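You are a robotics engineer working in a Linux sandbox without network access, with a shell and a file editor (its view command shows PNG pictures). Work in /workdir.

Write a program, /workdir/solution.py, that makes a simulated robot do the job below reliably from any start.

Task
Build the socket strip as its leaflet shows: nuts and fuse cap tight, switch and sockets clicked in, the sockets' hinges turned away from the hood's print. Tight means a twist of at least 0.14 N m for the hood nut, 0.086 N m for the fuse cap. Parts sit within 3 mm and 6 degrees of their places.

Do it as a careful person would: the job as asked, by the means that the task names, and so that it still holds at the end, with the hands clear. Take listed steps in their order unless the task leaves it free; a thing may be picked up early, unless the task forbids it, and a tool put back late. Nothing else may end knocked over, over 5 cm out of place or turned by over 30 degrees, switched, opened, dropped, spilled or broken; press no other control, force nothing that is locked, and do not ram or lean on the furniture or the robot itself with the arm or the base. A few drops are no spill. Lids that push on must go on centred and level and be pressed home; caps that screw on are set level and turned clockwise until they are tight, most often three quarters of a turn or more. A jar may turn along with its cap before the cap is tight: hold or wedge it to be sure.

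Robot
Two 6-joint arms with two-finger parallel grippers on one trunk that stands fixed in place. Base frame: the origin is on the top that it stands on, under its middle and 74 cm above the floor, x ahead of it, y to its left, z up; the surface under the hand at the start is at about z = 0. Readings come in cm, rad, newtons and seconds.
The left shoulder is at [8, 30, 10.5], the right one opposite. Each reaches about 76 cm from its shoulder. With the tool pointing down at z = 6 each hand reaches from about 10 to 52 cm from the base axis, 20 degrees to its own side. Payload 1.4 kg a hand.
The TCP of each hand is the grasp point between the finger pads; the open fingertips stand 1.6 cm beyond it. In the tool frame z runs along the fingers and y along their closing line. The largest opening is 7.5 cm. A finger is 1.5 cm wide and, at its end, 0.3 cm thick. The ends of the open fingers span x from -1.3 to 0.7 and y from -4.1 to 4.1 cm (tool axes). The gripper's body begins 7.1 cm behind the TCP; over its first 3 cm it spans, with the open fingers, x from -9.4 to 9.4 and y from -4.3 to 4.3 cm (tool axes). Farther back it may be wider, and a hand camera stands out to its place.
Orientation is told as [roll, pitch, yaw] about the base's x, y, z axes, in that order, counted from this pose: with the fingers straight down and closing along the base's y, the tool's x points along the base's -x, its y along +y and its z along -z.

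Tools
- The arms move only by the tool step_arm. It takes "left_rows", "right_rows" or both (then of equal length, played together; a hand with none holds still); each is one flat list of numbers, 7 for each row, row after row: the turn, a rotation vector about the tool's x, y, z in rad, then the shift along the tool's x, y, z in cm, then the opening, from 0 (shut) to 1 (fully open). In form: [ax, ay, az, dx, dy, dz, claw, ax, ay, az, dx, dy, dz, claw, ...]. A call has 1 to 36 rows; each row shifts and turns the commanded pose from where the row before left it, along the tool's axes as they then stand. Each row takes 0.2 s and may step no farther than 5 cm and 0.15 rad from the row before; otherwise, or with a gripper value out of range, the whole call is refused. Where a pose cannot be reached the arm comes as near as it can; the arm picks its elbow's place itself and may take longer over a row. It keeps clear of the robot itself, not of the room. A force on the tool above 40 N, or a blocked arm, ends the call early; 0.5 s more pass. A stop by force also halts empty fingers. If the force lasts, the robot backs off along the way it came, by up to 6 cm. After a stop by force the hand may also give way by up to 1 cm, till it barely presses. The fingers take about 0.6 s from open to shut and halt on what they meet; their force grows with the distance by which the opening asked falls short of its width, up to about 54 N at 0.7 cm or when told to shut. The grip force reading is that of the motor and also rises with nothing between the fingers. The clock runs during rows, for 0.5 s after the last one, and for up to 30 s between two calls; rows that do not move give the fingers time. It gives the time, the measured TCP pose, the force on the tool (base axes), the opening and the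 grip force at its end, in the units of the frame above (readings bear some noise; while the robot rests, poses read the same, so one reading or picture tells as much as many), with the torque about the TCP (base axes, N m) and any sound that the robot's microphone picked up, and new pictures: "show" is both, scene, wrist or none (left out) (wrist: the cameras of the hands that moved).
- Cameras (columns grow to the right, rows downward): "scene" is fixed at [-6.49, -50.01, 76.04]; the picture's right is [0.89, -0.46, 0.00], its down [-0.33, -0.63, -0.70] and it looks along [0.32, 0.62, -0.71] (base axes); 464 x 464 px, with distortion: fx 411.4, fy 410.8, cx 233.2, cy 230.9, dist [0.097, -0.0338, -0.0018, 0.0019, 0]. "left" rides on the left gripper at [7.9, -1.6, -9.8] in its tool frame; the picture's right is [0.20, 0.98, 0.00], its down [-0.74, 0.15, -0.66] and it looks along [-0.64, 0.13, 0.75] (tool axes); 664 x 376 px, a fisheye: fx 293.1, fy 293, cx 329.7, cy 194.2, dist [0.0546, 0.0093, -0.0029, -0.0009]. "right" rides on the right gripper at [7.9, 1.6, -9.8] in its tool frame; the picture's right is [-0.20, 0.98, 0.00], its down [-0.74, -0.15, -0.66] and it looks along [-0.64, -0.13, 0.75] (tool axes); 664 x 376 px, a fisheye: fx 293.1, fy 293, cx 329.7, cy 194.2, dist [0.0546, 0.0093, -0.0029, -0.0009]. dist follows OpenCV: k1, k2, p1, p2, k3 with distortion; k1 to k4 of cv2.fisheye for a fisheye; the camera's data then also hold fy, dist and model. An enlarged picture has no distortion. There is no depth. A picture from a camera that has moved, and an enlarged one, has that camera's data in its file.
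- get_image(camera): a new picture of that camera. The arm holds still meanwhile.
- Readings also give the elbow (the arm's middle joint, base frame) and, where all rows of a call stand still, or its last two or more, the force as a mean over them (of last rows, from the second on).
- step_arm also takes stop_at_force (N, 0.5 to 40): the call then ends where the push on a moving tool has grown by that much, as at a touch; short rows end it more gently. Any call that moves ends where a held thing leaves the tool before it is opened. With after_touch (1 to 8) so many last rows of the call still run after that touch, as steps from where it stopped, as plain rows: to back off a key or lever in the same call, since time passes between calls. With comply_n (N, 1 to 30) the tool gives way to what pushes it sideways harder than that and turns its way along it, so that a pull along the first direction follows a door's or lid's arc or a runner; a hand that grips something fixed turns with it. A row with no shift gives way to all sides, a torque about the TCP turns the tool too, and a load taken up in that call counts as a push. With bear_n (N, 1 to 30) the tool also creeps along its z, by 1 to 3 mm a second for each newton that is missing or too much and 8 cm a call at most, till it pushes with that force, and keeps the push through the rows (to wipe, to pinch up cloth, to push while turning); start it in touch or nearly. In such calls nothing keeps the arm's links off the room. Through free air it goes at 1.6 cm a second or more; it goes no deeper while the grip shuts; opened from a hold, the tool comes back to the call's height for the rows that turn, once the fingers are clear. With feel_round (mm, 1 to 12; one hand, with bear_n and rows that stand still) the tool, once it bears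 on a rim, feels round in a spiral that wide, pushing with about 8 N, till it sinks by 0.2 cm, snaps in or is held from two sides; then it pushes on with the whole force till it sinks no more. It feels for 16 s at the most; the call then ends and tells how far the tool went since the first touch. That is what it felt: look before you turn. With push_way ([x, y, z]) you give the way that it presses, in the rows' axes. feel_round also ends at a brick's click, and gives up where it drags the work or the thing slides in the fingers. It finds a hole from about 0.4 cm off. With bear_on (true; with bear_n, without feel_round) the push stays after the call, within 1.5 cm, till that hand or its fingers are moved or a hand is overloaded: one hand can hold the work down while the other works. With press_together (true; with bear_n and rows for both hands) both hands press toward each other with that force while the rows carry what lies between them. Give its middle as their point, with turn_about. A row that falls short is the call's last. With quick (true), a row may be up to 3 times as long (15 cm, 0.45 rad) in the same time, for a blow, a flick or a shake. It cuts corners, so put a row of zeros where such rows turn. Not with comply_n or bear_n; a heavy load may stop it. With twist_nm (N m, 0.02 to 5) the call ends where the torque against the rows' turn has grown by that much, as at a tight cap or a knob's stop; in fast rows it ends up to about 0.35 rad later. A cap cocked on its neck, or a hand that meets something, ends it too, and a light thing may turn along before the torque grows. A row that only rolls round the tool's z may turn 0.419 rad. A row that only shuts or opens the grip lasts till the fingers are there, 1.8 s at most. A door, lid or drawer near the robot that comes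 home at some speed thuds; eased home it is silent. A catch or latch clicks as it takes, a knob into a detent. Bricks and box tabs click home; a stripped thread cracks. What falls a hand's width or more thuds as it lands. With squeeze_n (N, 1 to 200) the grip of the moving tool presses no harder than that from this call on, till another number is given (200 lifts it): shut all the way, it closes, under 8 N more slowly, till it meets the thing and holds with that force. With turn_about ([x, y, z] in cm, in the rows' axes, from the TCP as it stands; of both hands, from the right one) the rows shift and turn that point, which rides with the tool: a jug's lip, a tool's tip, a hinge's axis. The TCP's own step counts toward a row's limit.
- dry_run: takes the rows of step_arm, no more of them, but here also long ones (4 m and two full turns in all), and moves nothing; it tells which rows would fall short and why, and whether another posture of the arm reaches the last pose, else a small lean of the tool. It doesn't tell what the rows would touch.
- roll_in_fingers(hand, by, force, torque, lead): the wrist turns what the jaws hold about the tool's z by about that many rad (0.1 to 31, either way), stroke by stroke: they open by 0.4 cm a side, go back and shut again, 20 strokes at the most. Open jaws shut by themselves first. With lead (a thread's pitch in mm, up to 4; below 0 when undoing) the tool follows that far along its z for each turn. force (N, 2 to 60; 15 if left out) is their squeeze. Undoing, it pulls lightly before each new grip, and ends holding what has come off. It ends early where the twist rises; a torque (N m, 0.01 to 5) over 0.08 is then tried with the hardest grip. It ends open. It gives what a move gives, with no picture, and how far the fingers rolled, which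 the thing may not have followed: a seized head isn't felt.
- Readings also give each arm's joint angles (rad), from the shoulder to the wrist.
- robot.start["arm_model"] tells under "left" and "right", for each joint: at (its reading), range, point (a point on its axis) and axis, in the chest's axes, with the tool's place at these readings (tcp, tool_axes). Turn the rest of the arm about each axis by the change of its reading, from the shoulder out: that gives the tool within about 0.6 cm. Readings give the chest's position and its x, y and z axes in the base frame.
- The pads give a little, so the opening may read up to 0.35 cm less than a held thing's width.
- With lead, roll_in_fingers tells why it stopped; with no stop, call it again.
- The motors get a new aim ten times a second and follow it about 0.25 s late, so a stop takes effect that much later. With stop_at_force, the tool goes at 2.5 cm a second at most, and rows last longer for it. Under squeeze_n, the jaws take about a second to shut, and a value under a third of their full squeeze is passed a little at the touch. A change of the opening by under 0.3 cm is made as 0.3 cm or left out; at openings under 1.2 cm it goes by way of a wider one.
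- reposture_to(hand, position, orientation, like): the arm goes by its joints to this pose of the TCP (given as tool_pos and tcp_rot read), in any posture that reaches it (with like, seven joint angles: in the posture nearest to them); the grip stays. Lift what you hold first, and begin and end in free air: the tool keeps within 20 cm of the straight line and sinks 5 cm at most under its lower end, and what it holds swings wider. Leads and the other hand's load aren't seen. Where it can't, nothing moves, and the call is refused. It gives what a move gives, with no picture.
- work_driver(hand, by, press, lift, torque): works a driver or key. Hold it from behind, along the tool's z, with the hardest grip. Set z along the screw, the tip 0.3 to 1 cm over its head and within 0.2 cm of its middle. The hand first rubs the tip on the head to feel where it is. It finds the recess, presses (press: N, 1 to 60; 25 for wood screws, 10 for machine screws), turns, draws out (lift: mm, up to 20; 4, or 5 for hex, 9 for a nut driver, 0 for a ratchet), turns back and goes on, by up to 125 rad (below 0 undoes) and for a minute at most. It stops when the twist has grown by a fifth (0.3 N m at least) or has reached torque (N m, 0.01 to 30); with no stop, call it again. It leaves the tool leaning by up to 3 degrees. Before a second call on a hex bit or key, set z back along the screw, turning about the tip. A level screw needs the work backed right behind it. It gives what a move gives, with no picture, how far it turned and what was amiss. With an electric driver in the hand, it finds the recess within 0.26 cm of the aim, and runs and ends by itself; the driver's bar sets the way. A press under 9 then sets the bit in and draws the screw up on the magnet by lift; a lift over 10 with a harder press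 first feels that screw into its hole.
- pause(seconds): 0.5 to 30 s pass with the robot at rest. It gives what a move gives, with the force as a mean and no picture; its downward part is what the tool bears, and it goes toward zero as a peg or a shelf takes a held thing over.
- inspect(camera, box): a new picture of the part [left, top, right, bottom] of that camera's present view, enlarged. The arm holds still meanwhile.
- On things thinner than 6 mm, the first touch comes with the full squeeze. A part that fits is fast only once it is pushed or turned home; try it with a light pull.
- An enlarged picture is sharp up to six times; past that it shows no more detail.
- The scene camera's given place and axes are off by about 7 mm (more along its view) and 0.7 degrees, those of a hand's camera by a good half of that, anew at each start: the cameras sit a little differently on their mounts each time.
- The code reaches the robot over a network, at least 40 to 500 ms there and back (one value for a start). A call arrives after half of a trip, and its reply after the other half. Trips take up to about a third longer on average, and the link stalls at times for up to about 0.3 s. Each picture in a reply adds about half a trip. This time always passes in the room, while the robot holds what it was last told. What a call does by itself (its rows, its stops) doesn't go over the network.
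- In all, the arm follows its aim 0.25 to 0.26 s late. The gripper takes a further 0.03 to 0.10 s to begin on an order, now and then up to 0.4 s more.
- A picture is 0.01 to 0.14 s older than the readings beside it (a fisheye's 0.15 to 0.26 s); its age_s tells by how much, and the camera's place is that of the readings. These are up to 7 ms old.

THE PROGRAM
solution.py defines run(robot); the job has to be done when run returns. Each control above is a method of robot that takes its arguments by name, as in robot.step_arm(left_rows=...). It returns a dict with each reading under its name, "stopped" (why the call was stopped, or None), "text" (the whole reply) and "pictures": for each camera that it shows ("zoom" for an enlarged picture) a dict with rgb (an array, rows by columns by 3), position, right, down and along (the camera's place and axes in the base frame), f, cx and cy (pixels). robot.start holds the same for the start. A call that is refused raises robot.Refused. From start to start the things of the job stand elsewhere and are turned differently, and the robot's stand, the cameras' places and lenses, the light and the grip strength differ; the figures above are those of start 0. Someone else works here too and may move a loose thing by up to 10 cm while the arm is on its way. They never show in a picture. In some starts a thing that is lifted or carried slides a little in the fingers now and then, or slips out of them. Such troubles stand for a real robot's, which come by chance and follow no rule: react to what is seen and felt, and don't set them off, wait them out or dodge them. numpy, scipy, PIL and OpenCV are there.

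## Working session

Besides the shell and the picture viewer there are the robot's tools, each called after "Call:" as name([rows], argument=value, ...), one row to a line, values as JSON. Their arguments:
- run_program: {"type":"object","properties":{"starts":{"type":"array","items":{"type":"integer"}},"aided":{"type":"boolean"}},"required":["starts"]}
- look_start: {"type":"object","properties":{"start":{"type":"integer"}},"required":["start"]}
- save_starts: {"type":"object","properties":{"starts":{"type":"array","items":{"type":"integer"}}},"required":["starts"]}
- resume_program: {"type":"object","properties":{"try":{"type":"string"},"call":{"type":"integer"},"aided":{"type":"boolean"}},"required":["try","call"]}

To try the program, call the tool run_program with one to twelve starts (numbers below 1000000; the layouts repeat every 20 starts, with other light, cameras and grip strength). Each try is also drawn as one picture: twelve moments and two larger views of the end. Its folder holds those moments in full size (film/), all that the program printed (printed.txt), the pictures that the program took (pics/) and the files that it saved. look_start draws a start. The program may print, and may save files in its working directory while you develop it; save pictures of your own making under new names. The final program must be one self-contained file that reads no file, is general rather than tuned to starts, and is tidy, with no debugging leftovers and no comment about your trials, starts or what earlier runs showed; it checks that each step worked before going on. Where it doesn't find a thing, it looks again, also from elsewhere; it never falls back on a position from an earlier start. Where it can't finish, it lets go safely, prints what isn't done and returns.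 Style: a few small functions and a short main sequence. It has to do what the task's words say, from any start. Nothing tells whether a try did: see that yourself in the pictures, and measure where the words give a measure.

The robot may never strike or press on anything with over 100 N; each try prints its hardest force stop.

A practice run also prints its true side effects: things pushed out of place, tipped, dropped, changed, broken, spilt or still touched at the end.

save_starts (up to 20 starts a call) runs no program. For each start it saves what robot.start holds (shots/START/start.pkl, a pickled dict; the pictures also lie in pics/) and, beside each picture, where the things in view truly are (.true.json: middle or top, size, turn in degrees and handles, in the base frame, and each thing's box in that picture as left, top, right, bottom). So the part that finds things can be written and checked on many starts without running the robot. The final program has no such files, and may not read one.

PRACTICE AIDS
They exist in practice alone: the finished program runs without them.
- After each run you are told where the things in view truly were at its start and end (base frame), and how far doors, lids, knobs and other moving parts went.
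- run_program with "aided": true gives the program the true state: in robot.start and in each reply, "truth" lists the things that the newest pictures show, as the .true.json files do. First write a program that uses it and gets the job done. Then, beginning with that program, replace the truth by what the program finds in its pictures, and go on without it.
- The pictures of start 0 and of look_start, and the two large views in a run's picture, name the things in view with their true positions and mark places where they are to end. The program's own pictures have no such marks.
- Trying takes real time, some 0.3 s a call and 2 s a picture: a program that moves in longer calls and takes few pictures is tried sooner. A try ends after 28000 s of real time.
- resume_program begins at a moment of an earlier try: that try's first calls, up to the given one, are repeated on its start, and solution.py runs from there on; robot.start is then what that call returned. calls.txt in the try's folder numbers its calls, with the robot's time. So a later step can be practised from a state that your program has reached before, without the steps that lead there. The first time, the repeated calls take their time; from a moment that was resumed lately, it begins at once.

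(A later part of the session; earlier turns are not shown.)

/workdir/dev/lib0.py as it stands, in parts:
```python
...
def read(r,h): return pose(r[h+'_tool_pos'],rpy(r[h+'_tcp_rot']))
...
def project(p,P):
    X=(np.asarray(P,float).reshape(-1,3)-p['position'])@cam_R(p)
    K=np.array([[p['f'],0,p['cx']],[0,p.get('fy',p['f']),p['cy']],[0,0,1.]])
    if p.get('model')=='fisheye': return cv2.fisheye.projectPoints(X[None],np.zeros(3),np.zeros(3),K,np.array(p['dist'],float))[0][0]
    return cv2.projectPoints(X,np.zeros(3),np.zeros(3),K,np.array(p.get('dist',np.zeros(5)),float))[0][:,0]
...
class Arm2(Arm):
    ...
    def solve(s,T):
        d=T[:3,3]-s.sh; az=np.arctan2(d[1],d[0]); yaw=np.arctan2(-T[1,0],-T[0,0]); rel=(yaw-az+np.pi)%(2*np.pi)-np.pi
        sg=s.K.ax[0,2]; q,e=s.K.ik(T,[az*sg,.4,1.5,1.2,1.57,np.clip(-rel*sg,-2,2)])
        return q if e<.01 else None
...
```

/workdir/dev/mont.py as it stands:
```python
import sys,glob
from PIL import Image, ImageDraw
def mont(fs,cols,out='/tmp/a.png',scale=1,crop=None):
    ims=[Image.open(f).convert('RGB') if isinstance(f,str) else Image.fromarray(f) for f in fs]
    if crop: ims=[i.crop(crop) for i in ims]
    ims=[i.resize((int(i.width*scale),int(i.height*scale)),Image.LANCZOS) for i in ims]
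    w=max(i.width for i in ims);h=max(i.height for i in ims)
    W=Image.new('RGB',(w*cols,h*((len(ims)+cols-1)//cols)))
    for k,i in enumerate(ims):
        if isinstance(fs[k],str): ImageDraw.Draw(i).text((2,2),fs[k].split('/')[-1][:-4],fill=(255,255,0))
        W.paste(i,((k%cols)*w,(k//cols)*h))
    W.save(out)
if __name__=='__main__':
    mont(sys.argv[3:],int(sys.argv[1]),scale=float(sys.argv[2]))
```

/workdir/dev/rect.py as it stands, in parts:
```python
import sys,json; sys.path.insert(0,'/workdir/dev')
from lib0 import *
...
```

View /tmp/a.png

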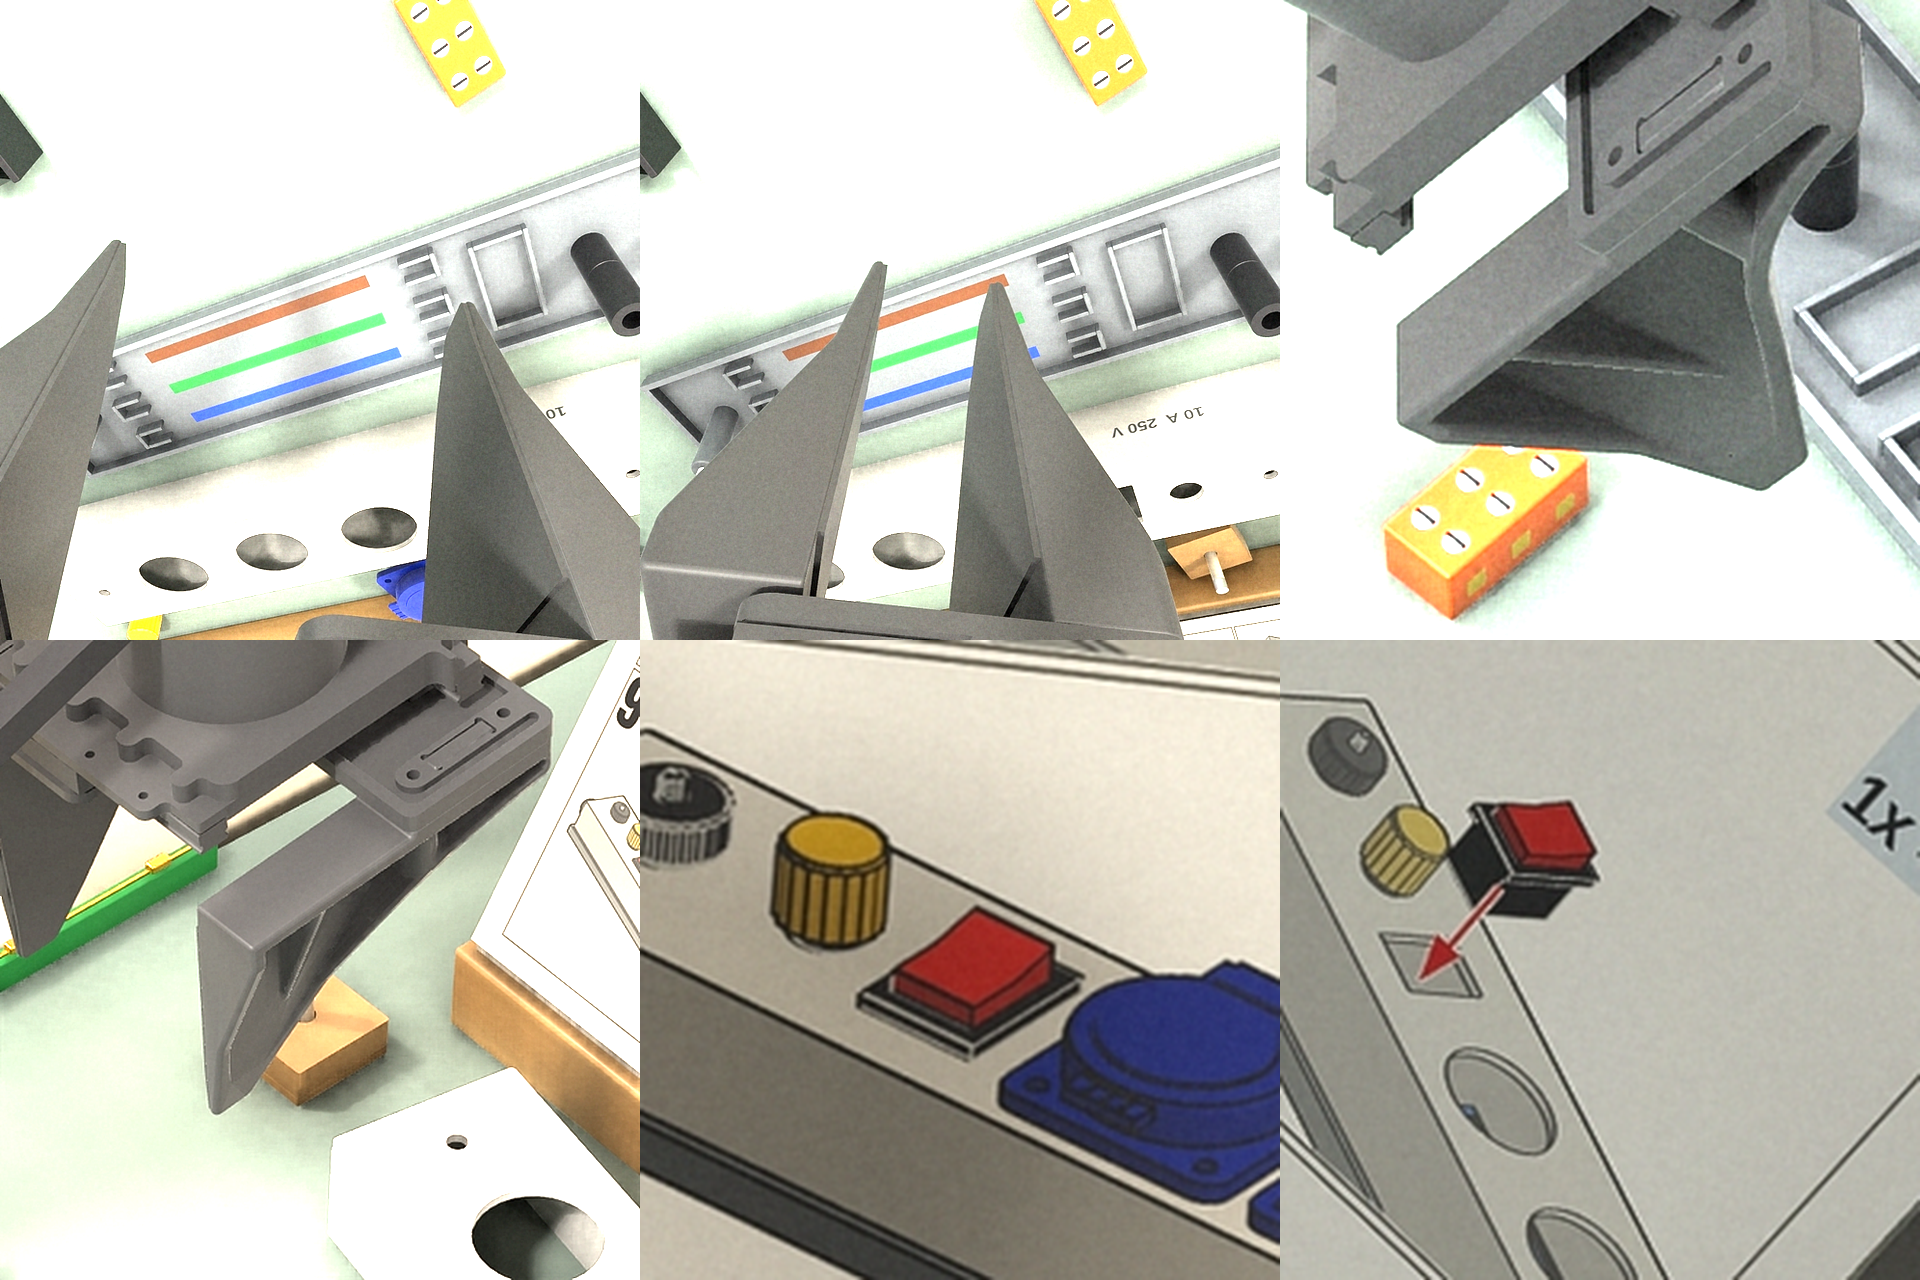

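```bash
cd /workdir; mkdir -p src; cat > src/a_geometry.py <<'E'
import itertools
from collections import namedtuple

import cv2
import numpy as np
from scipy.spatial import ConvexHull
from scipy.spatial.transform import Rotation

# ---------------------------------------------------------------- geometry

inv = np.linalg.inv
norm = np.linalg.norm


def pose(position=(0, 0, 0), turn=(0, 0, 0)):
    """A 4 x 4 pose from a position and a rotation vector or matrix."""
    out, turn = np.eye(4), np.asarray(turn, float)
    out[:3, :3] = turn if turn.ndim == 2 else cv2.Rodrigues(turn)[0]
    out[:3, 3] = position
    return out


def shift(x=0.0, y=0.0, z=0.0):
    return pose((x, y, z))


def spin(x=0.0, y=0.0, z=0.0):
    """A turn whose rotation vector is given in degrees."""
    return pose(turn=np.radians([x, y, z]))


def twist(frame):
    """Position and rotation vector of a pose, as six numbers."""
    return np.r_[frame[:3, 3], Rotation.from_matrix(frame[:3, :3]).as_rotvec()]


def apply(frame, points):
    return np.asarray(points, float) @ frame[:3, :3].T + frame[:3, 3]


def heading(frame):
    return np.degrees(np.arctan2(frame[1, 0], frame[0, 0]))


def wrap(degrees):
    return (degrees + 180) % 360 - 180
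E
cat > src/b_solids.py <<'E'
# ---------------------------------------------------------------- solid models

Solid = namedtuple("Solid", "points colour hole", defaults=[False])


def box(xs, ys, zs, colour):
    return Solid(np.array(list(itertools.product(xs, ys, zs)), float), colour)


def lathe(profile, colour, at=(0, 0), sides=28):
    """The solid that (radius, height) pairs sweep round an upright axis."""
    angles = np.arange(sides) * 2 * np.pi / sides
    return Solid(np.array([(at[0] + r * np.cos(a), at[1] + r * np.sin(a), z)
                           for r, z in profile for a in angles]), colour)


def disc(radius, zs, colour, at=(0, 0), sides=28):
    return lathe([(radius, z) for z in zs], colour, at, sides)


def moved(frame, solid):
    return solid._replace(points=apply(frame, solid.points))


def hole(solid):
    return solid._replace(hole=True)


def both(value):
    return -value, value


class Shape:
    """Convex solids, some of them holes, with their edges and a ray caster."""

    def __init__(self, solids):
        self.solids = solids
        self.points = np.vstack([solid.points for solid in solids])
        planes, owner, edges, first = [], [], [], 0
        for index, solid in enumerate(solids):
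            hull = ConvexHull(solid.points)
            faces = hull.equations
            same = (faces[:, :3] @ faces[:, :3].T > 1 - 1e-7).argmax(1)
            kept, face = np.unique(same, return_inverse=True)
            for i, neighbours in enumerate(hull.neighbors):
                for corner, j in enumerate(neighbours):
                    if face[i] < face[j]:
                        ends = first + np.delete(hull.simplices[i], corner)
                        edges.append([*ends, len(planes) + face[i], len(planes) + face[j]])
            planes += list(faces[kept])
            owner += [index] * len(kept)
            first += len(solid.points)
        self.planes, self.owner, self.edges = np.array(planes), np.array(owner), np.array(edges)
        self.starts = np.searchsorted(self.owner, np.arange(len(solids)))
        self.holes = np.array([solid.hole for solid in solids])
        self.colours = np.array([solid.colour for solid in solids], float)

    def cast(self, frame, eye, rays):
        """Depth and shaded colour that each ray from the eye meets, the shape being at frame."""
        eye, rays = apply(inv(frame), eye), (rays @ frame[:3, :3]).astype(np.float32)
        rate = rays @ self.planes[:, :3].T.astype(np.float32)
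        rate[rate == 0] = 1e-9
        depth = -(self.planes @ np.r_[eye, 1]).astype(np.float32) / rate
        enter = np.maximum.reduceat(np.where(rate < 0, depth, 0), self.starts, axis=1)
        leave = np.minimum.reduceat(np.where(rate > 0, depth, 1e6), self.starts, axis=1)
        met, wall = enter.copy(), np.tile(np.arange(len(self.solids)), (len(rays), 1))
        for h in np.flatnonzero(self.holes):
            inside = (met > enter[:, [h]] - 1e-3) & (met < leave[:, [h]])
            met, wall = np.where(inside, leave[:, [h]], met), np.where(inside, h, wall)
        met[(met > leave - 1e-3) | self.holes] = 1e6
        rows, nearest = np.arange(len(rays)), met.argmin(1)
        met, wall = met[rows, nearest], wall[rows, nearest]
        face = np.where(self.owner == wall[:, None], np.abs(depth - met[:, None]), 1e9).argmin(1)
        upward = np.clip(self.planes[face, :3] @ frame[2, :3], 0, 1)
        return met, self.colours[wall] * (0.62 + 0.38 * upward[:, None])

    def drawn_edges(self, eye):
        """Point numbers of the edges that are creases or outlines for an eye in the shape's frame."""
        one, other = self.planes[self.edges[:, 2]], self.planes[self.edges[:, 3]]
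        sees_one, sees_other = one @ np.r_[eye, 1] > 0, other @ np.r_[eye, 1] > 0
        crease = (one[:, :3] * other[:, :3]).sum(1) < 0.8
        return self.edges[(sees_one != sees_other) | (crease & sees_one), :2]
E
cat > src/d_vision.py <<'E'
# ---------------------------------------------------------------- fitting shapes to pictures

Body = namedtuple("Body", "shape frame blind", defaults=[False])
Outline = namedtuple("Outline", "points normals contrast ends along")
Fit = namedtuple("Fit", "frame quality count info")


class Picture:
    """An enlarged picture with its pinhole camera."""

    def __init__(self, data, frame):
        self.frame, self.rgb = frame, data["rgb"]
        self.f, self.centre = data["f"], np.array([data["cx"], data["cy"]])
        self.size = np.array(self.rgb.shape[1::-1])
        self.levels = {}

    @property
    def eye(self):
        return self.frame[:3, 3]

    def pixels(self, points):
        seen = apply(inv(self.frame), points)
        return self.centre + self.f * seen[..., :2] / np.maximum(seen[..., 2:], 0.5)

    def rays(self, pixels):
        flat = (pixels - self.centre) / self.f
        return np.c_[flat, np.ones(len(flat))] @ self.frame[:3, :3].T

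    def holds(self, pixels, margin=4):
        return ((pixels > margin) & (pixels < self.size - 1 - margin)).all(-1)

    def gradients(self, step=1):
        """Colour steps across and down the picture shrunk by step, in grey levels of a sharp edge."""
        if step not in self.levels:
            smooth = cv2.GaussianBlur(self.rgb.astype(np.float32), (0, 0), 0.9 * step)[::step, ::step]
            gain = 0.42 * 130 / np.clip(np.median(self.rgb), 70, 190)
            self.levels[step] = [cv2.Sobel(smooth, -1, *way) * np.float32(gain) for way in ((1, 0), (0, 1))]
        return self.levels[step]


def outline(picture, body, others, spacing=5.0, limit=900):
    """Points on a body's visible edges, with the colour step that is expected across each."""
    shape, frame = body.shape, body.frame
    ends = shape.drawn_edges(apply(inv(frame), picture.eye))
    tips = picture.pixels(apply(frame, shape.points[ends]))
    length = np.minimum(norm(tips[:, 1] - tips[:, 0], axis=1), 2500)
    total = np.r_[0, np.cumsum(length)]
    marks = np.arange(spacing / 2, total[-1], spacing)
    edge = np.searchsorted(total, marks) - 1
    ends, along = ends[edge], (marks - total[edge]) / length[edge]
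    run = shape.points[ends[:, 1]] - shape.points[ends[:, 0]]
    points = shape.points[ends[:, 0]] + along[:, None] * run
    pixels = picture.pixels(apply(frame, points))
    depth = apply(inv(picture.frame) @ frame, points)[:, 2]
    keep = np.flatnonzero(picture.holds(pixels) & (depth > 2))
    if len(keep) > 2 * limit:
        keep = keep[np.linspace(0, len(keep) - 1, 2 * limit).astype(int)]
    ends, along, run, points, pixels, depth = (a[keep] for a in (ends, along, run, points, pixels, depth))
    normals = (picture.pixels(apply(frame, points + 1e-3 * run)) - pixels)[:, ::-1] * [1, -1]
    normals /= norm(normals, axis=1, keepdims=True) + 1e-12
    rays = picture.rays(np.vstack([pixels, pixels - 1.5 * normals, pixels + 1.5 * normals]))
    nearest, colour = np.full(len(rays), 1e5), np.tile(np.array(MAT, float), (len(rays), 1))
    for each in [body, *others]:
        met, shade = each.shape.cast(each.frame, picture.eye, rays)
        colour[met < nearest] = np.nan if each.blind else shade[met < nearest]
        nearest = np.minimum(nearest, met)
    _, before, after = colour.reshape(3, -1, 3)
    contrast = np.nan_to_num(after - before)
    seen = (nearest[:len(points)] > depth - 0.04) & (norm(contrast, axis=1) > 24)
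    return Outline(*(a[seen] for a in (points, normals, contrast, ends, along)))


def agreement(step, expected):
    """How well a measured colour step bears out an edge of the expected size, from 0 to 1."""
    return np.tanh(np.maximum(step, 0) / (10 + 0.25 * expected)) ** 2


def edge_offsets(picture, frame, edges, reach):
    """Offsets and strengths of the matching colour steps across each outline point."""
    offsets = np.arange(-reach - 1, reach + 2, dtype=float)
    pixels = picture.pixels(apply(frame, edges.points))
    grid = (pixels[:, None] + offsets[:, None] * edges.normals[:, None]).astype(np.float32)
    across, down = (cv2.remap(g, grid, None, cv2.INTER_LINEAR) for g in picture.gradients(1))
    steps = across * edges.normals[:, None, :1] + down * edges.normals[:, None, 1:]
    size = norm(edges.contrast, axis=1, keepdims=True)
    profile = np.einsum("nsc,nc->ns", steps, edges.contrast / size)
    low, mid, high = profile[:, :-2], profile[:, 1:-1], profile[:, 2:]
    peak = (mid > low) & (mid >= high)
    fine = np.where(peak, 0.5 * (low - high) / np.minimum(low - 2 * mid + high, -1e-6), 0)
    return offsets[1:-1] + fine, peak * agreement(mid, size)


def edge_rates(picture, frame, edges):
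    """Pixels that each outline point moves across its edge for a twist of the body in its own frame."""
    relative = inv(picture.frame) @ frame
    seen = apply(relative, edges.points)
    inward = -(edges.normals * seen[:, :2]).sum(1) / seen[:, 2]
    pull = (np.c_[edges.normals, inward] * picture.f / seen[:, 2:]) @ relative[:3, :3]
    return np.c_[pull, np.cross(edges.points, pull)]


def nearest_edges(offsets, strength, moved_by, width):
    """For each outline point, the way to the edge that most likely is its own, and the trust in it."""
    gaps = offsets - moved_by[:, None]
    weight = strength * np.exp(-0.5 * (gaps / width) ** 2)
    total = weight.sum(1)
    return (weight * gaps).sum(1) / (total + 1e-9), total / (total + 0.25)


def refine(picture, body, others, prior, slack, reaches=(12, 6, 3)):
    """Fit a body to the picture's edges; slack is how far (cm, degrees) it may be from the prior."""
    frame = body.frame
    stiffness = np.diag(1 / np.r_[slack[:3], np.radians(slack[3:])] ** 2)
    for reach in reaches:
        edges = outline(picture, body._replace(frame=frame), others)
        if len(edges.points) < 8:
            return Fit(frame, 0.0, 0, stiffness)
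        offsets, strength = edge_offsets(picture, frame, edges, reach)
        rates, step = edge_rates(picture, frame, edges), np.zeros(6)
        drift = twist(inv(prior) @ frame)
        for width in np.geomspace(0.6 * reach, max(0.2 * reach, 0.8), 6):
            gaps, trust = nearest_edges(offsets, strength, rates @ step, width)
            weight = trust / (8 * (0.3 + 0.2 * width) ** 2)
            info = rates.T @ (weight[:, None] * rates) + stiffness
            step += np.linalg.solve(info, rates.T @ (weight * gaps) - stiffness @ (drift + step))
        frame = frame @ pose(step[:3], step[3:])
    near = np.exp(-0.5 * ((offsets - (rates @ step)[:, None]) / 1.6) ** 2)
    weight = np.minimum(norm(edges.contrast, axis=1), 90)
    return Fit(frame, np.average((strength * near).max(1), weights=weight), len(weight), info)


def slide(picture, body, others, reach, step=3):
    """The frame that the best shift across the picture, by up to reach cm, gives a body, and its score."""
    edges = outline(picture, body, others, spacing=2.0 * step, limit=200)
    if len(edges.points) < 8:
        return 0.0, body.frame
    points = apply(body.frame, edges.points)
    depth = np.median(apply(inv(picture.frame), points)[:, 2])
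    span = int(reach * picture.f / depth / step) + 1
    field = np.pad(np.dstack(picture.gradients(step)), ((span, span + 1), (span, span + 1), (0, 0)))
    size = norm(edges.contrast, axis=1)
    weight = np.minimum(size, 90)
    probes = (edges.normals[:, :, None] * (edges.contrast / size[:, None])[:, None]).reshape(-1, 6)
    score = np.zeros((2 * span + 1,) * 2, np.float32)
    corners = np.round(picture.pixels(points) / step).astype(int)
    for (u, v), probe, expected, w in zip(corners, probes.astype(np.float32), size, weight):
        score += w * agreement(field[v:v + 2 * span + 1, u:u + 2 * span + 1] @ probe, np.float32(expected))
    v, u = np.unravel_index(score.argmax(), score.shape)
    way = picture.frame[:3, :2] @ (np.array([u, v]) - span) * step * depth / picture.f
    return score.max() / weight.sum(), shift(*way) @ body.frame
E
cat > dev/models.py <<'E'
MAT=(135,150,130)
GREY,BLACK,WHITE,STEEL=(108,108,110),(42,42,42),(215,210,200),(290,290,285)
BROWN,GREEN,BLUE=(120,65,40),(40,135,55),(40,70,165)
BRASS,ORANGE,RED,YELLOW,NAVY,WOOD=(190,145,50),(230,100,35),(205,42,35),(220,172,30),(42,52,145),(180,130,80)
P={}
def model(**d):
    def deco(f): P[f.__name__]=(f,d); return f
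    return deco
class NS:
    def __init__(s,d): s.__dict__.update(d)
@model(L=16.15,W=3.35,fl=.3,rim=.75,rt=.3,gap=1.4,gx0=-15.3,gx1=-14.65,gy0=1.05,gy1=1.55,gz=2.1,gt=.16,gty=.16,p0=-13.,p1=14.1,pr=.7,pz=3.8,sr=.3,sz=5.8,tx=-9.35,tr=.7,th=.37,tz=5.,
       fx0=-7.25,fx1=-5.,fy=2.2,fz=.7,ft=.2,s0=-3.75,s1=-2.4,s2=10.95,s3=12.3,sw=.36,st=.2,slz=1.,pitch=2.,c0=-1.,c1=9.5,cw=.28)
def base(d):
    FL=(98,98,100)
    s=[box(both(d.L),both(d.W),(0,d.fl),FL),box((d.L-d.rt,d.L),both(d.W),(0,d.rim),GREY)]
    for k in (-1,1):
        s+=[box(both(d.L),(k*(d.W-d.rt),k*d.W),(0,d.rim),GREY),box((-d.L,d.rt-d.L),(k*d.gap,k*d.W),(0,d.rim),GREY),
            box((d.gx0,d.gx1),(k*(d.gy1-d.gty),k*d.gy1),(d.fl,d.gz),GREY),box((d.gx0,d.gx0+d.gt),(k*d.gy0,k*d.gy1),(d.fl,d.gz),GREY),box((d.gx1-d.gt,d.gx1),(k*d.gy0,k*d.gy1),(d.fl,d.gz),GREY),
            box((d.fx0,d.fx1),(k*(d.fy-d.ft),k*d.fy),(d.fl,d.fz),GREY)]
    s+=[box((d.fx0,d.fx0+d.ft),both(d.fy),(d.fl,d.fz),GREY),box((d.fx1-d.ft,d.fx1),both(d.fy),(d.fl,d.fz),GREY)]
    for x in (d.p0,d.p1): s+=[disc(d.pr,(d.fl,d.pz),GREY,(x,0),20),lathe([(d.sr,d.pz),(d.sr,d.sz-.15),(d.sr-.13,d.sz)],STEEL,(x,0),14)]
    s+=[disc(d.tr,(d.fl,d.tz),BLACK,(d.tx,0)),disc(d.th,(d.tz-.01,d.tz+.002),(8,8,8),(d.tx,0),20)]
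    for y,c in zip((-d.pitch,0,d.pitch),(BROWN,GREEN,BLUE)):
        s.append(box((d.c0,d.c1),(y-d.cw,y+d.cw),(d.fl-.01,d.fl+.003),c))
        for a,b,e in ((d.s0,d.s1,d.s0+d.st),(d.s3,d.s2,d.s3-d.st)):
            s+=[box((a,e),(y-d.sw-d.st,y+d.sw+d.st),(d.fl,d.slz),GREY)]+[box((a,b),(y+k*d.sw,y+k*(d.sw+d.st)),(d.fl,d.slz),GREY) for k in (-1,1)]
    return s
@model(L=15.8,W=3.,H=3.8,t=.2,p0=-13.,p1=14.1,pr=.38,tx=-9.35,tr=.75,sx=-5.9,sl=1.,sw=1.4,h0=-1.1,hp=5.4,hr=1.75,gw=1.,gz=2.2)
def hood(d):
    z=(d.H-d.t,d.H); IN=(190,185,178)
    s=[box(both(d.L),both(d.W),(0,d.H),WHITE),box((.3-d.L,d.L-.3),both(d.W-.3),(.1,d.H-d.t+.002),(60,62,58))]
    s=[s[1],s[0]]
    s+=[hole(disc(r,z,IN,(x,0),n)) for x,r,n in [(d.p0,d.pr,16),(d.p1,d.pr,16),(d.tx,d.tr,24)]+[(d.h0+i*d.hp,d.hr,40) for i in range(3)]]
    s+=[hole(box((d.sx-d.sl,d.sx+d.sl),both(d.sw),z,IN)),hole(box((-d.L,.3-d.L),both(d.gw),(0,d.gz),IN))]
    return s
E
cat > dev/env.py <<'E'
import glob,pickle,json,sys,os,time
sys.path.insert(0,'/workdir/dev')
for f in ('a_geometry','b_solids'): exec(open(f'/workdir/src/{f}.py').read())
exec(open('/workdir/dev/models.py').read())
exec(open('/workdir/src/d_vision.py').read())
from mont import mont
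np.set_printoptions(precision=3,suppress=True,linewidth=200)
def camframe(p): return pose(p['position'],Rotation.from_matrix(np.array([p['right'],p['down'],p['along']]).T).as_matrix())
def build(n,d=None): return Shape(P[n][0](NS(d or P[n][1])))
def draw(pic,body,others=(),im=None,k=1.5,gain=1.):
    if im is None: im=cv2.convertScaleAbs(cv2.resize(pic.rgb,None,fx=k,fy=k,interpolation=cv2.INTER_CUBIC),alpha=gain)
    e=outline(pic,body,others,spacing=4,limit=3000)
    if len(e.points)<2: return im
    o,s=edge_offsets(pic,body.frame,e,3); ok=(s*np.exp(-.5*(o/1.6)**2)).max(1)
    for p,g in zip((pic.pixels(apply(body.frame,e.points))+.5)*k-.5,ok):
        cv2.circle(im,tuple(np.round(p*16).astype(int)),12,(0,255,255) if g>.3 else (255,0,255),-1,cv2.LINE_AA,4)
    return im
def bundle(name,d,views,fixed=(),iters=(6,4,3,3),sig=.1,slack=(3,3,3,10,10,10)):
    """views: list of [pic, frame, others]"""
    keys=[k for k in d if k not in fixed]; d=dict(d); d0=dict(d)
    for reach in iters:
        sh=build(name,d); dP=[]
        for k in keys:
            e=dict(d);e[k]+=1e-3; dP.append((np.vstack([s.points for s in P[name][0](NS(e))])-sh.points)/1e-3)
        dP=np.array(dP); H=np.eye(len(keys))/sig**2; g=np.array([d0[k]-d[k] for k in keys])/sig**2; Q=[]
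        for v in views:
            pic=v[0]; f=refine(pic,Body(sh,v[1]),v[2],v[1],np.array(slack,float),(max(reach,3),3)); v[1]=f.frame; Q.append(f.quality)
            e=outline(pic,Body(sh,v[1]),v[2],3,3000); o,s=edge_offsets(pic,v[1],e,reach); r,w=nearest_edges(o,s,np.zeros(len(o)),reach*.45)
            J=edge_rates(pic,v[1],e); A=np.einsum('knc,nc->nk',dP[:,e.ends[:,0]]*(1-e.along)[None,:,None]+dP[:,e.ends[:,1]]*e.along[None,:,None],J[:,:3])
            S=np.linalg.inv(J.T@(w[:,None]*J)+np.diag(1/np.r_[slack[:3],np.radians(slack[3:])]**2)); B=A.T@(w[:,None]*J)
            H+=A.T@(w[:,None]*A)-B@S@B.T; g+=A.T@(w*r)-B@S@J.T@(w*r)
        for k,x in zip(keys,np.linalg.solve(H,g)): d[k]+=x
        print('reach',reach,'Q',np.round(np.mean(Q),3))
    print(np.round(Q,2)); sd=np.sqrt(np.diag(np.linalg.inv(H)))
    print(','.join(f'{k}={d[k]:.3f}' for k in d)); print('weak:',[k for k,s in zip(keys,sd) if s>.01])
    return d
E
cat > /tmp/t1.py <<'E'
exec(open('/workdir/dev/env.py').read())
D=pickle.load(open('/workdir/runs/007_start1/log.pkl','rb'))['log']
sh=build('base'); T0=shift(33.9,15.4,0)@spin(z=-88); V=[];ims=[]
for l in D[:13]:
    pic=Picture(l['p'],camframe(l['p'])); t=time.time()
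    c=apply(inv(T0),pic.eye)*[1,1,0]
    cand=[slide(pic,Body(sh,T0@shift(*c)@spin(z=a)@shift(*-c)@shift(z=dz)),[],2.5) for a in (-4,-2,0,2,4) for dz in (-1,0,1)]
    cand.sort(key=lambda c:-c[0])
    f=max((refine(pic,Body(sh,F),[],F,np.array([2,2,2,5,5,5.]),(20,12,6,3)) for s,F in cand[:3]),key=lambda f:f.quality)
    print(round(cand[0][0],2),round(f.quality,2),f.count,twist(inv(T0)@f.frame),round(time.time()-t,1))
    V.append([pic,f.frame,[]])
d=bundle('base',P['base'][1],V,fixed=('L','fl'),iters=(8,8,6,6,5,4,4,3,3))
pickle.dump((d,[v[1] for v in V]),open('/tmp/base.pkl','wb'))
sh=build('base',d)
mont([draw(V[i][0],Body(sh,V[i][1]),gain=1.4) for i in (0,2,9,11)],2)
E
python3 /tmp/t1.py
```

```text
0.51 0.58 934 [ 0.7   -0.561 -1.225  0.019  0.017 -0.049] 0.5
0.47 0.52 1100 [ 0.317 -0.007 -1.17   0.011  0.019 -0.039] 0.5
0.56 0.55 1055 [-0.301  0.526 -1.404 -0.038  0.019 -0.036] 0.5
0.68 0.42 727 [-0.666  0.027 -1.158  0.058  0.006 -0.035] 0.5
0.66 0.61 949 [-0.163  0.274 -0.936  0.002  0.029 -0.041] 0.5
0.57 0.55 1206 [ 0.293  0.435 -1.082  0.018  0.016 -0.047] 0.6
0.51 0.65 943 [ 0.765 -0.179 -0.827  0.018  0.016 -0.045] 0.5
0.67 0.62 1069 [ 0.93   0.02  -0.63   0.022  0.004 -0.043] 0.6
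0.5 0.5 1201 [ 0.73   0.732 -1.116  0.047 -0.013 -0.043] 0.5
0.48 0.48 1217 [ 0.098  0.811 -0.793  0.01  -0.009 -0.042] 0.5
0.63 0.54 1189 [ 0.605  0.907 -0.749  0.012  0.006 -0.039] 0.5
0.69 0.6 1005 [ 1.022  0.341 -0.349  0.031  0.035 -0.034] 0.6
0.68 0.58 1004 [ 0.814  0.094 -0.657  0.036 -0.032 -0.037] 0.6
reach 8 Q 0.552
reach 8 Q 0.62
reach 6 Q 0.634
reach 6 Q 0.637
reach 5 Q 0.639
reach 4 Q 0.641
reach 4 Q 0.641
reach 3 Q 0.641
reach 3 Q 0.645
[0.66 0.62 0.54 0.42 0.73 0.68 0.77 0.73 0.6  0.55 0.65 0.74 0.71]
L=16.150,W=3.404,fl=0.300,rim=1.099,rt=0.439,gap=1.350,gx0=-15.404,gx1=-14.590,gy0=1.006,gy1=1.552,gz=2.064,gt=0.214,gty=0.224,p0=-12.970,p1=13.966,pr=0.587,pz=3.714,sr=0.251,sz=5.759,tx=-9.339,tr=0.695,th=0.363,tz=4.959,fx0=-7.280,fx1=-4.999,fy=2.141,fz=0.793,ft=0.201,s0=-3.774,s1=-2.339,s2=10.792,s3=12.203,sw=0.344,st=0.190,slz=0.864,pitch=1.993,c0=-0.931,c1=9.384,cw=0.301
weak: ['gap', 'gz', 'sz']
```

View /tmp/a.png

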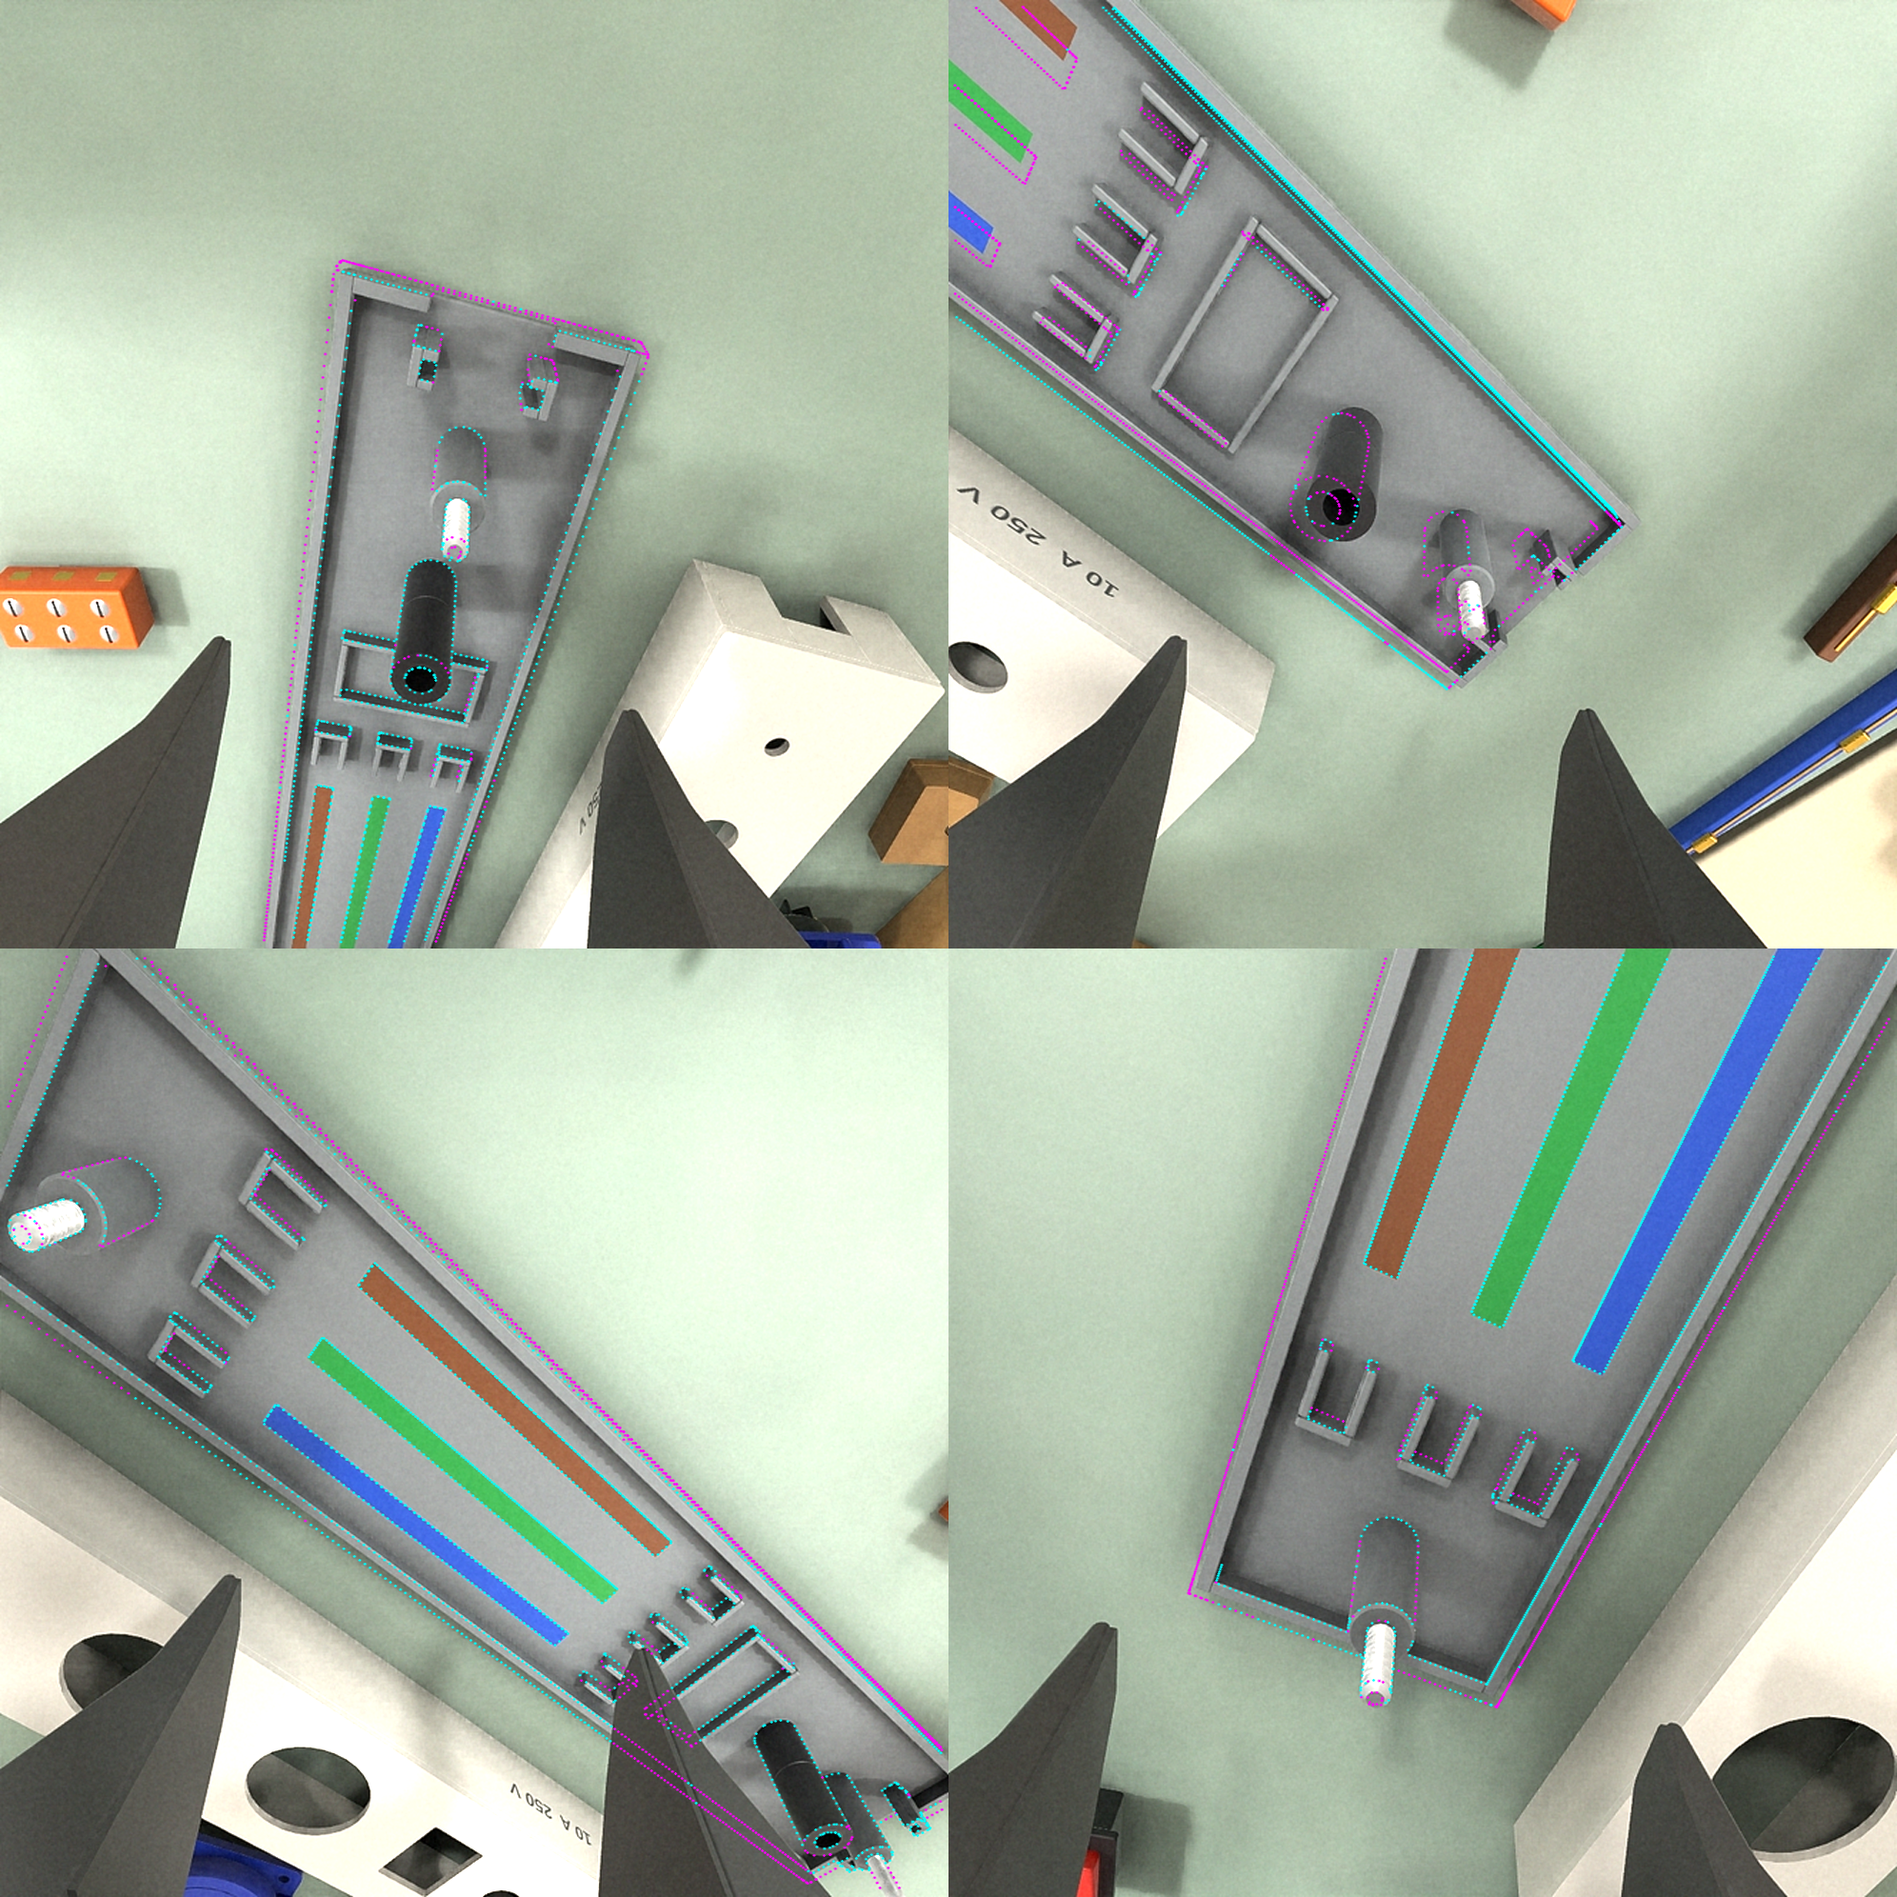

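```bash
cd /workdir; python3 - <<'E'
s=open('src/d_vision.py').read()
s=s.replace('''Fit = namedtuple("Fit", "frame quality count info")
''','''Fit = namedtuple("Fit", "frame quality count info")
VIVID = np.float32(2.5 * np.eye(3) - 0.5)  # hue counts for more than brightness, which shadows change
''')
s=s.replace("self.rgb.astype(np.float32), (0, 0)","self.rgb @ VIVID, (0, 0)")
s=s.replace("contrast = np.nan_to_num(after - before)","contrast = np.nan_to_num(after - before) @ VIVID")
s=s.replace("weight = trust / (8 * (0.3 + 0.2 * width) ** 2)","weight = trust * importance(edges) / (8 * (0.3 + 0.2 * width) ** 2)")
s=s.replace("    weight = np.minimum(norm(edges.contrast, axis=1), 90)\n    return Fit(frame, np.average((strength * near).max(1), weights=weight), len(weight), info)","    return Fit(frame, np.average((strength * near).max(1), weights=importance(edges)), len(near), info)")
s=s.replace("    weight = np.minimum(size, 90)\n","    weight = importance(edges)\n")
s=s.replace('''def agreement(''','''def importance(edges):
    return np.minimum(norm(edges.contrast, axis=1) / 150, 1)


def agreement(''')
open('src/d_vision.py','w').write(s)
s=open('dev/models.py').read()
s=s.replace("GREY,BLACK,WHITE,STEEL=(108,108,110)","GREY,BLACK,WHITE,STEEL=(116,116,118)").replace("FL=(98,98,100)","FL=(94,94,96)").replace("MAT=(135,150,130)","MAT=(122,138,120)")
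s=s.replace("s=[box(both(d.L),both(d.W),(0,d.fl),FL),box((d.L-d.rt,d.L),both(d.W),(0,d.rim),GREY)]","s=[box((.05-d.L,d.L-.1),both(d.W-.1),(0.05,d.fl),FL),box((d.L-d.rt,d.L),both(d.W),(0,d.rim),GREY)]")
s=s.replace("""rim=.75,rt=.3,gap=1.4,gx0=-15.3,gx1=-14.65,gy0=1.05,gy1=1.55,gz=2.1,gt=.16,gty=.16,p0=-13.,p1=14.1,pr=.7,pz=3.8,sr=.3,sz=5.8,tx=-9.35,tr=.7,th=.37,tz=5.,
       fx0=-7.25,fx1=-5.,fy=2.2,fz=.7,ft=.2,s0=-3.75,s1=-2.4,s2=10.95,s3=12.3,sw=.36,st=.2,slz=1.,pitch=2.,c0=-1.,c1=9.5,cw=.28""","""rim=.8,rt=.3,gap=1.35,gx0=-15.4,gx1=-14.6,gy0=1.0,gy1=1.55,gz=2.1,gt=.2,gty=.2,p0=-13.,p1=14.0,pr=.6,pz=3.75,sr=.25,sz=5.8,tx=-9.35,tr=.7,th=.36,tz=5.,
       fx0=-7.28,fx1=-5.,fy=2.15,fz=.8,ft=.2,s0=-3.8,s1=-2.35,s2=10.8,s3=12.25,sw=.35,st=.2,slz=.9,pitch=2.,c0=-.93,c1=9.4,cw=.3""")
open('dev/models.py','w').write(s)
E
sed -i "s/fixed=('L','fl'),iters=(8,8,6,6,5,4,4,3,3)/fixed=('pitch','fl','tx'),iters=(5,4,4,3,3,3)/; s/(0,2,9,11)\],2)/(2,3,9,11)],2,scale=.8)/" /tmp/t1.py; python3 /tmp/t1.py
```

```text
0.62 0.77 1205 [ 0.644 -0.574 -1.174  0.015  0.02  -0.047] 0.5
0.6 0.72 1305 [ 0.329  0.011 -1.23   0.01   0.021 -0.037] 0.5
0.5 0.62 1215 [-0.271  0.131 -1.301  0.008  0.02  -0.037] 0.5
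0.63 0.68 1132 [-0.728 -0.266 -1.266  0.002  0.017 -0.038] 0.5
0.79 0.81 1219 [-0.251  0.309 -1.1    0.012  0.01  -0.046] 0.5
0.72 0.8 1355 [ 0.318  0.428 -1.075  0.013  0.012 -0.046] 0.5
0.68 0.83 1249 [ 0.788 -0.182 -0.839  0.017  0.011 -0.045] 0.5
0.75 0.84 1148 [ 0.869  0.025 -0.7    0.022  0.    -0.043] 0.5
0.64 0.76 1292 [ 0.725  0.632 -0.852  0.008 -0.003 -0.04 ] 0.5
0.71 0.73 1265 [ 0.141  0.83  -0.858  0.013  0.003 -0.038] 0.5
0.79 0.79 1338 [ 0.684  0.97  -0.874  0.012  0.002 -0.044] 0.5
0.8 0.83 1196 [ 1.144  0.44  -0.755  0.019 -0.005 -0.045] 0.6
0.78 0.83 1197 [ 1.002  0.113 -0.655  0.019 -0.004 -0.046] 0.6
reach 5 Q 0.77
reach 4 Q 0.791
reach 4 Q 0.791
reach 3 Q 0.791
reach 3 Q 0.794
reach 3 Q 0.793
[0.79 0.75 0.65 0.73 0.83 0.83 0.84 0.84 0.79 0.73 0.82 0.85 0.85]
L=16.115,W=3.336,fl=0.300,rim=0.886,rt=0.298,gap=1.411,gx0=-15.388,gx1=-14.631,gy0=1.011,gy1=1.549,gz=2.084,gt=0.180,gty=0.202,p0=-12.952,p1=13.970,pr=0.589,pz=3.755,sr=0.252,sz=5.813,tx=-9.350,tr=0.691,th=0.361,tz=5.038,fx0=-7.295,fx1=-5.056,fy=2.120,fz=0.785,ft=0.168,s0=-3.807,s1=-2.407,s2=10.796,s3=12.193,sw=0.349,st=0.177,slz=0.871,pitch=2.000,c0=-0.992,c1=9.383,cw=0.301
weak: []
```

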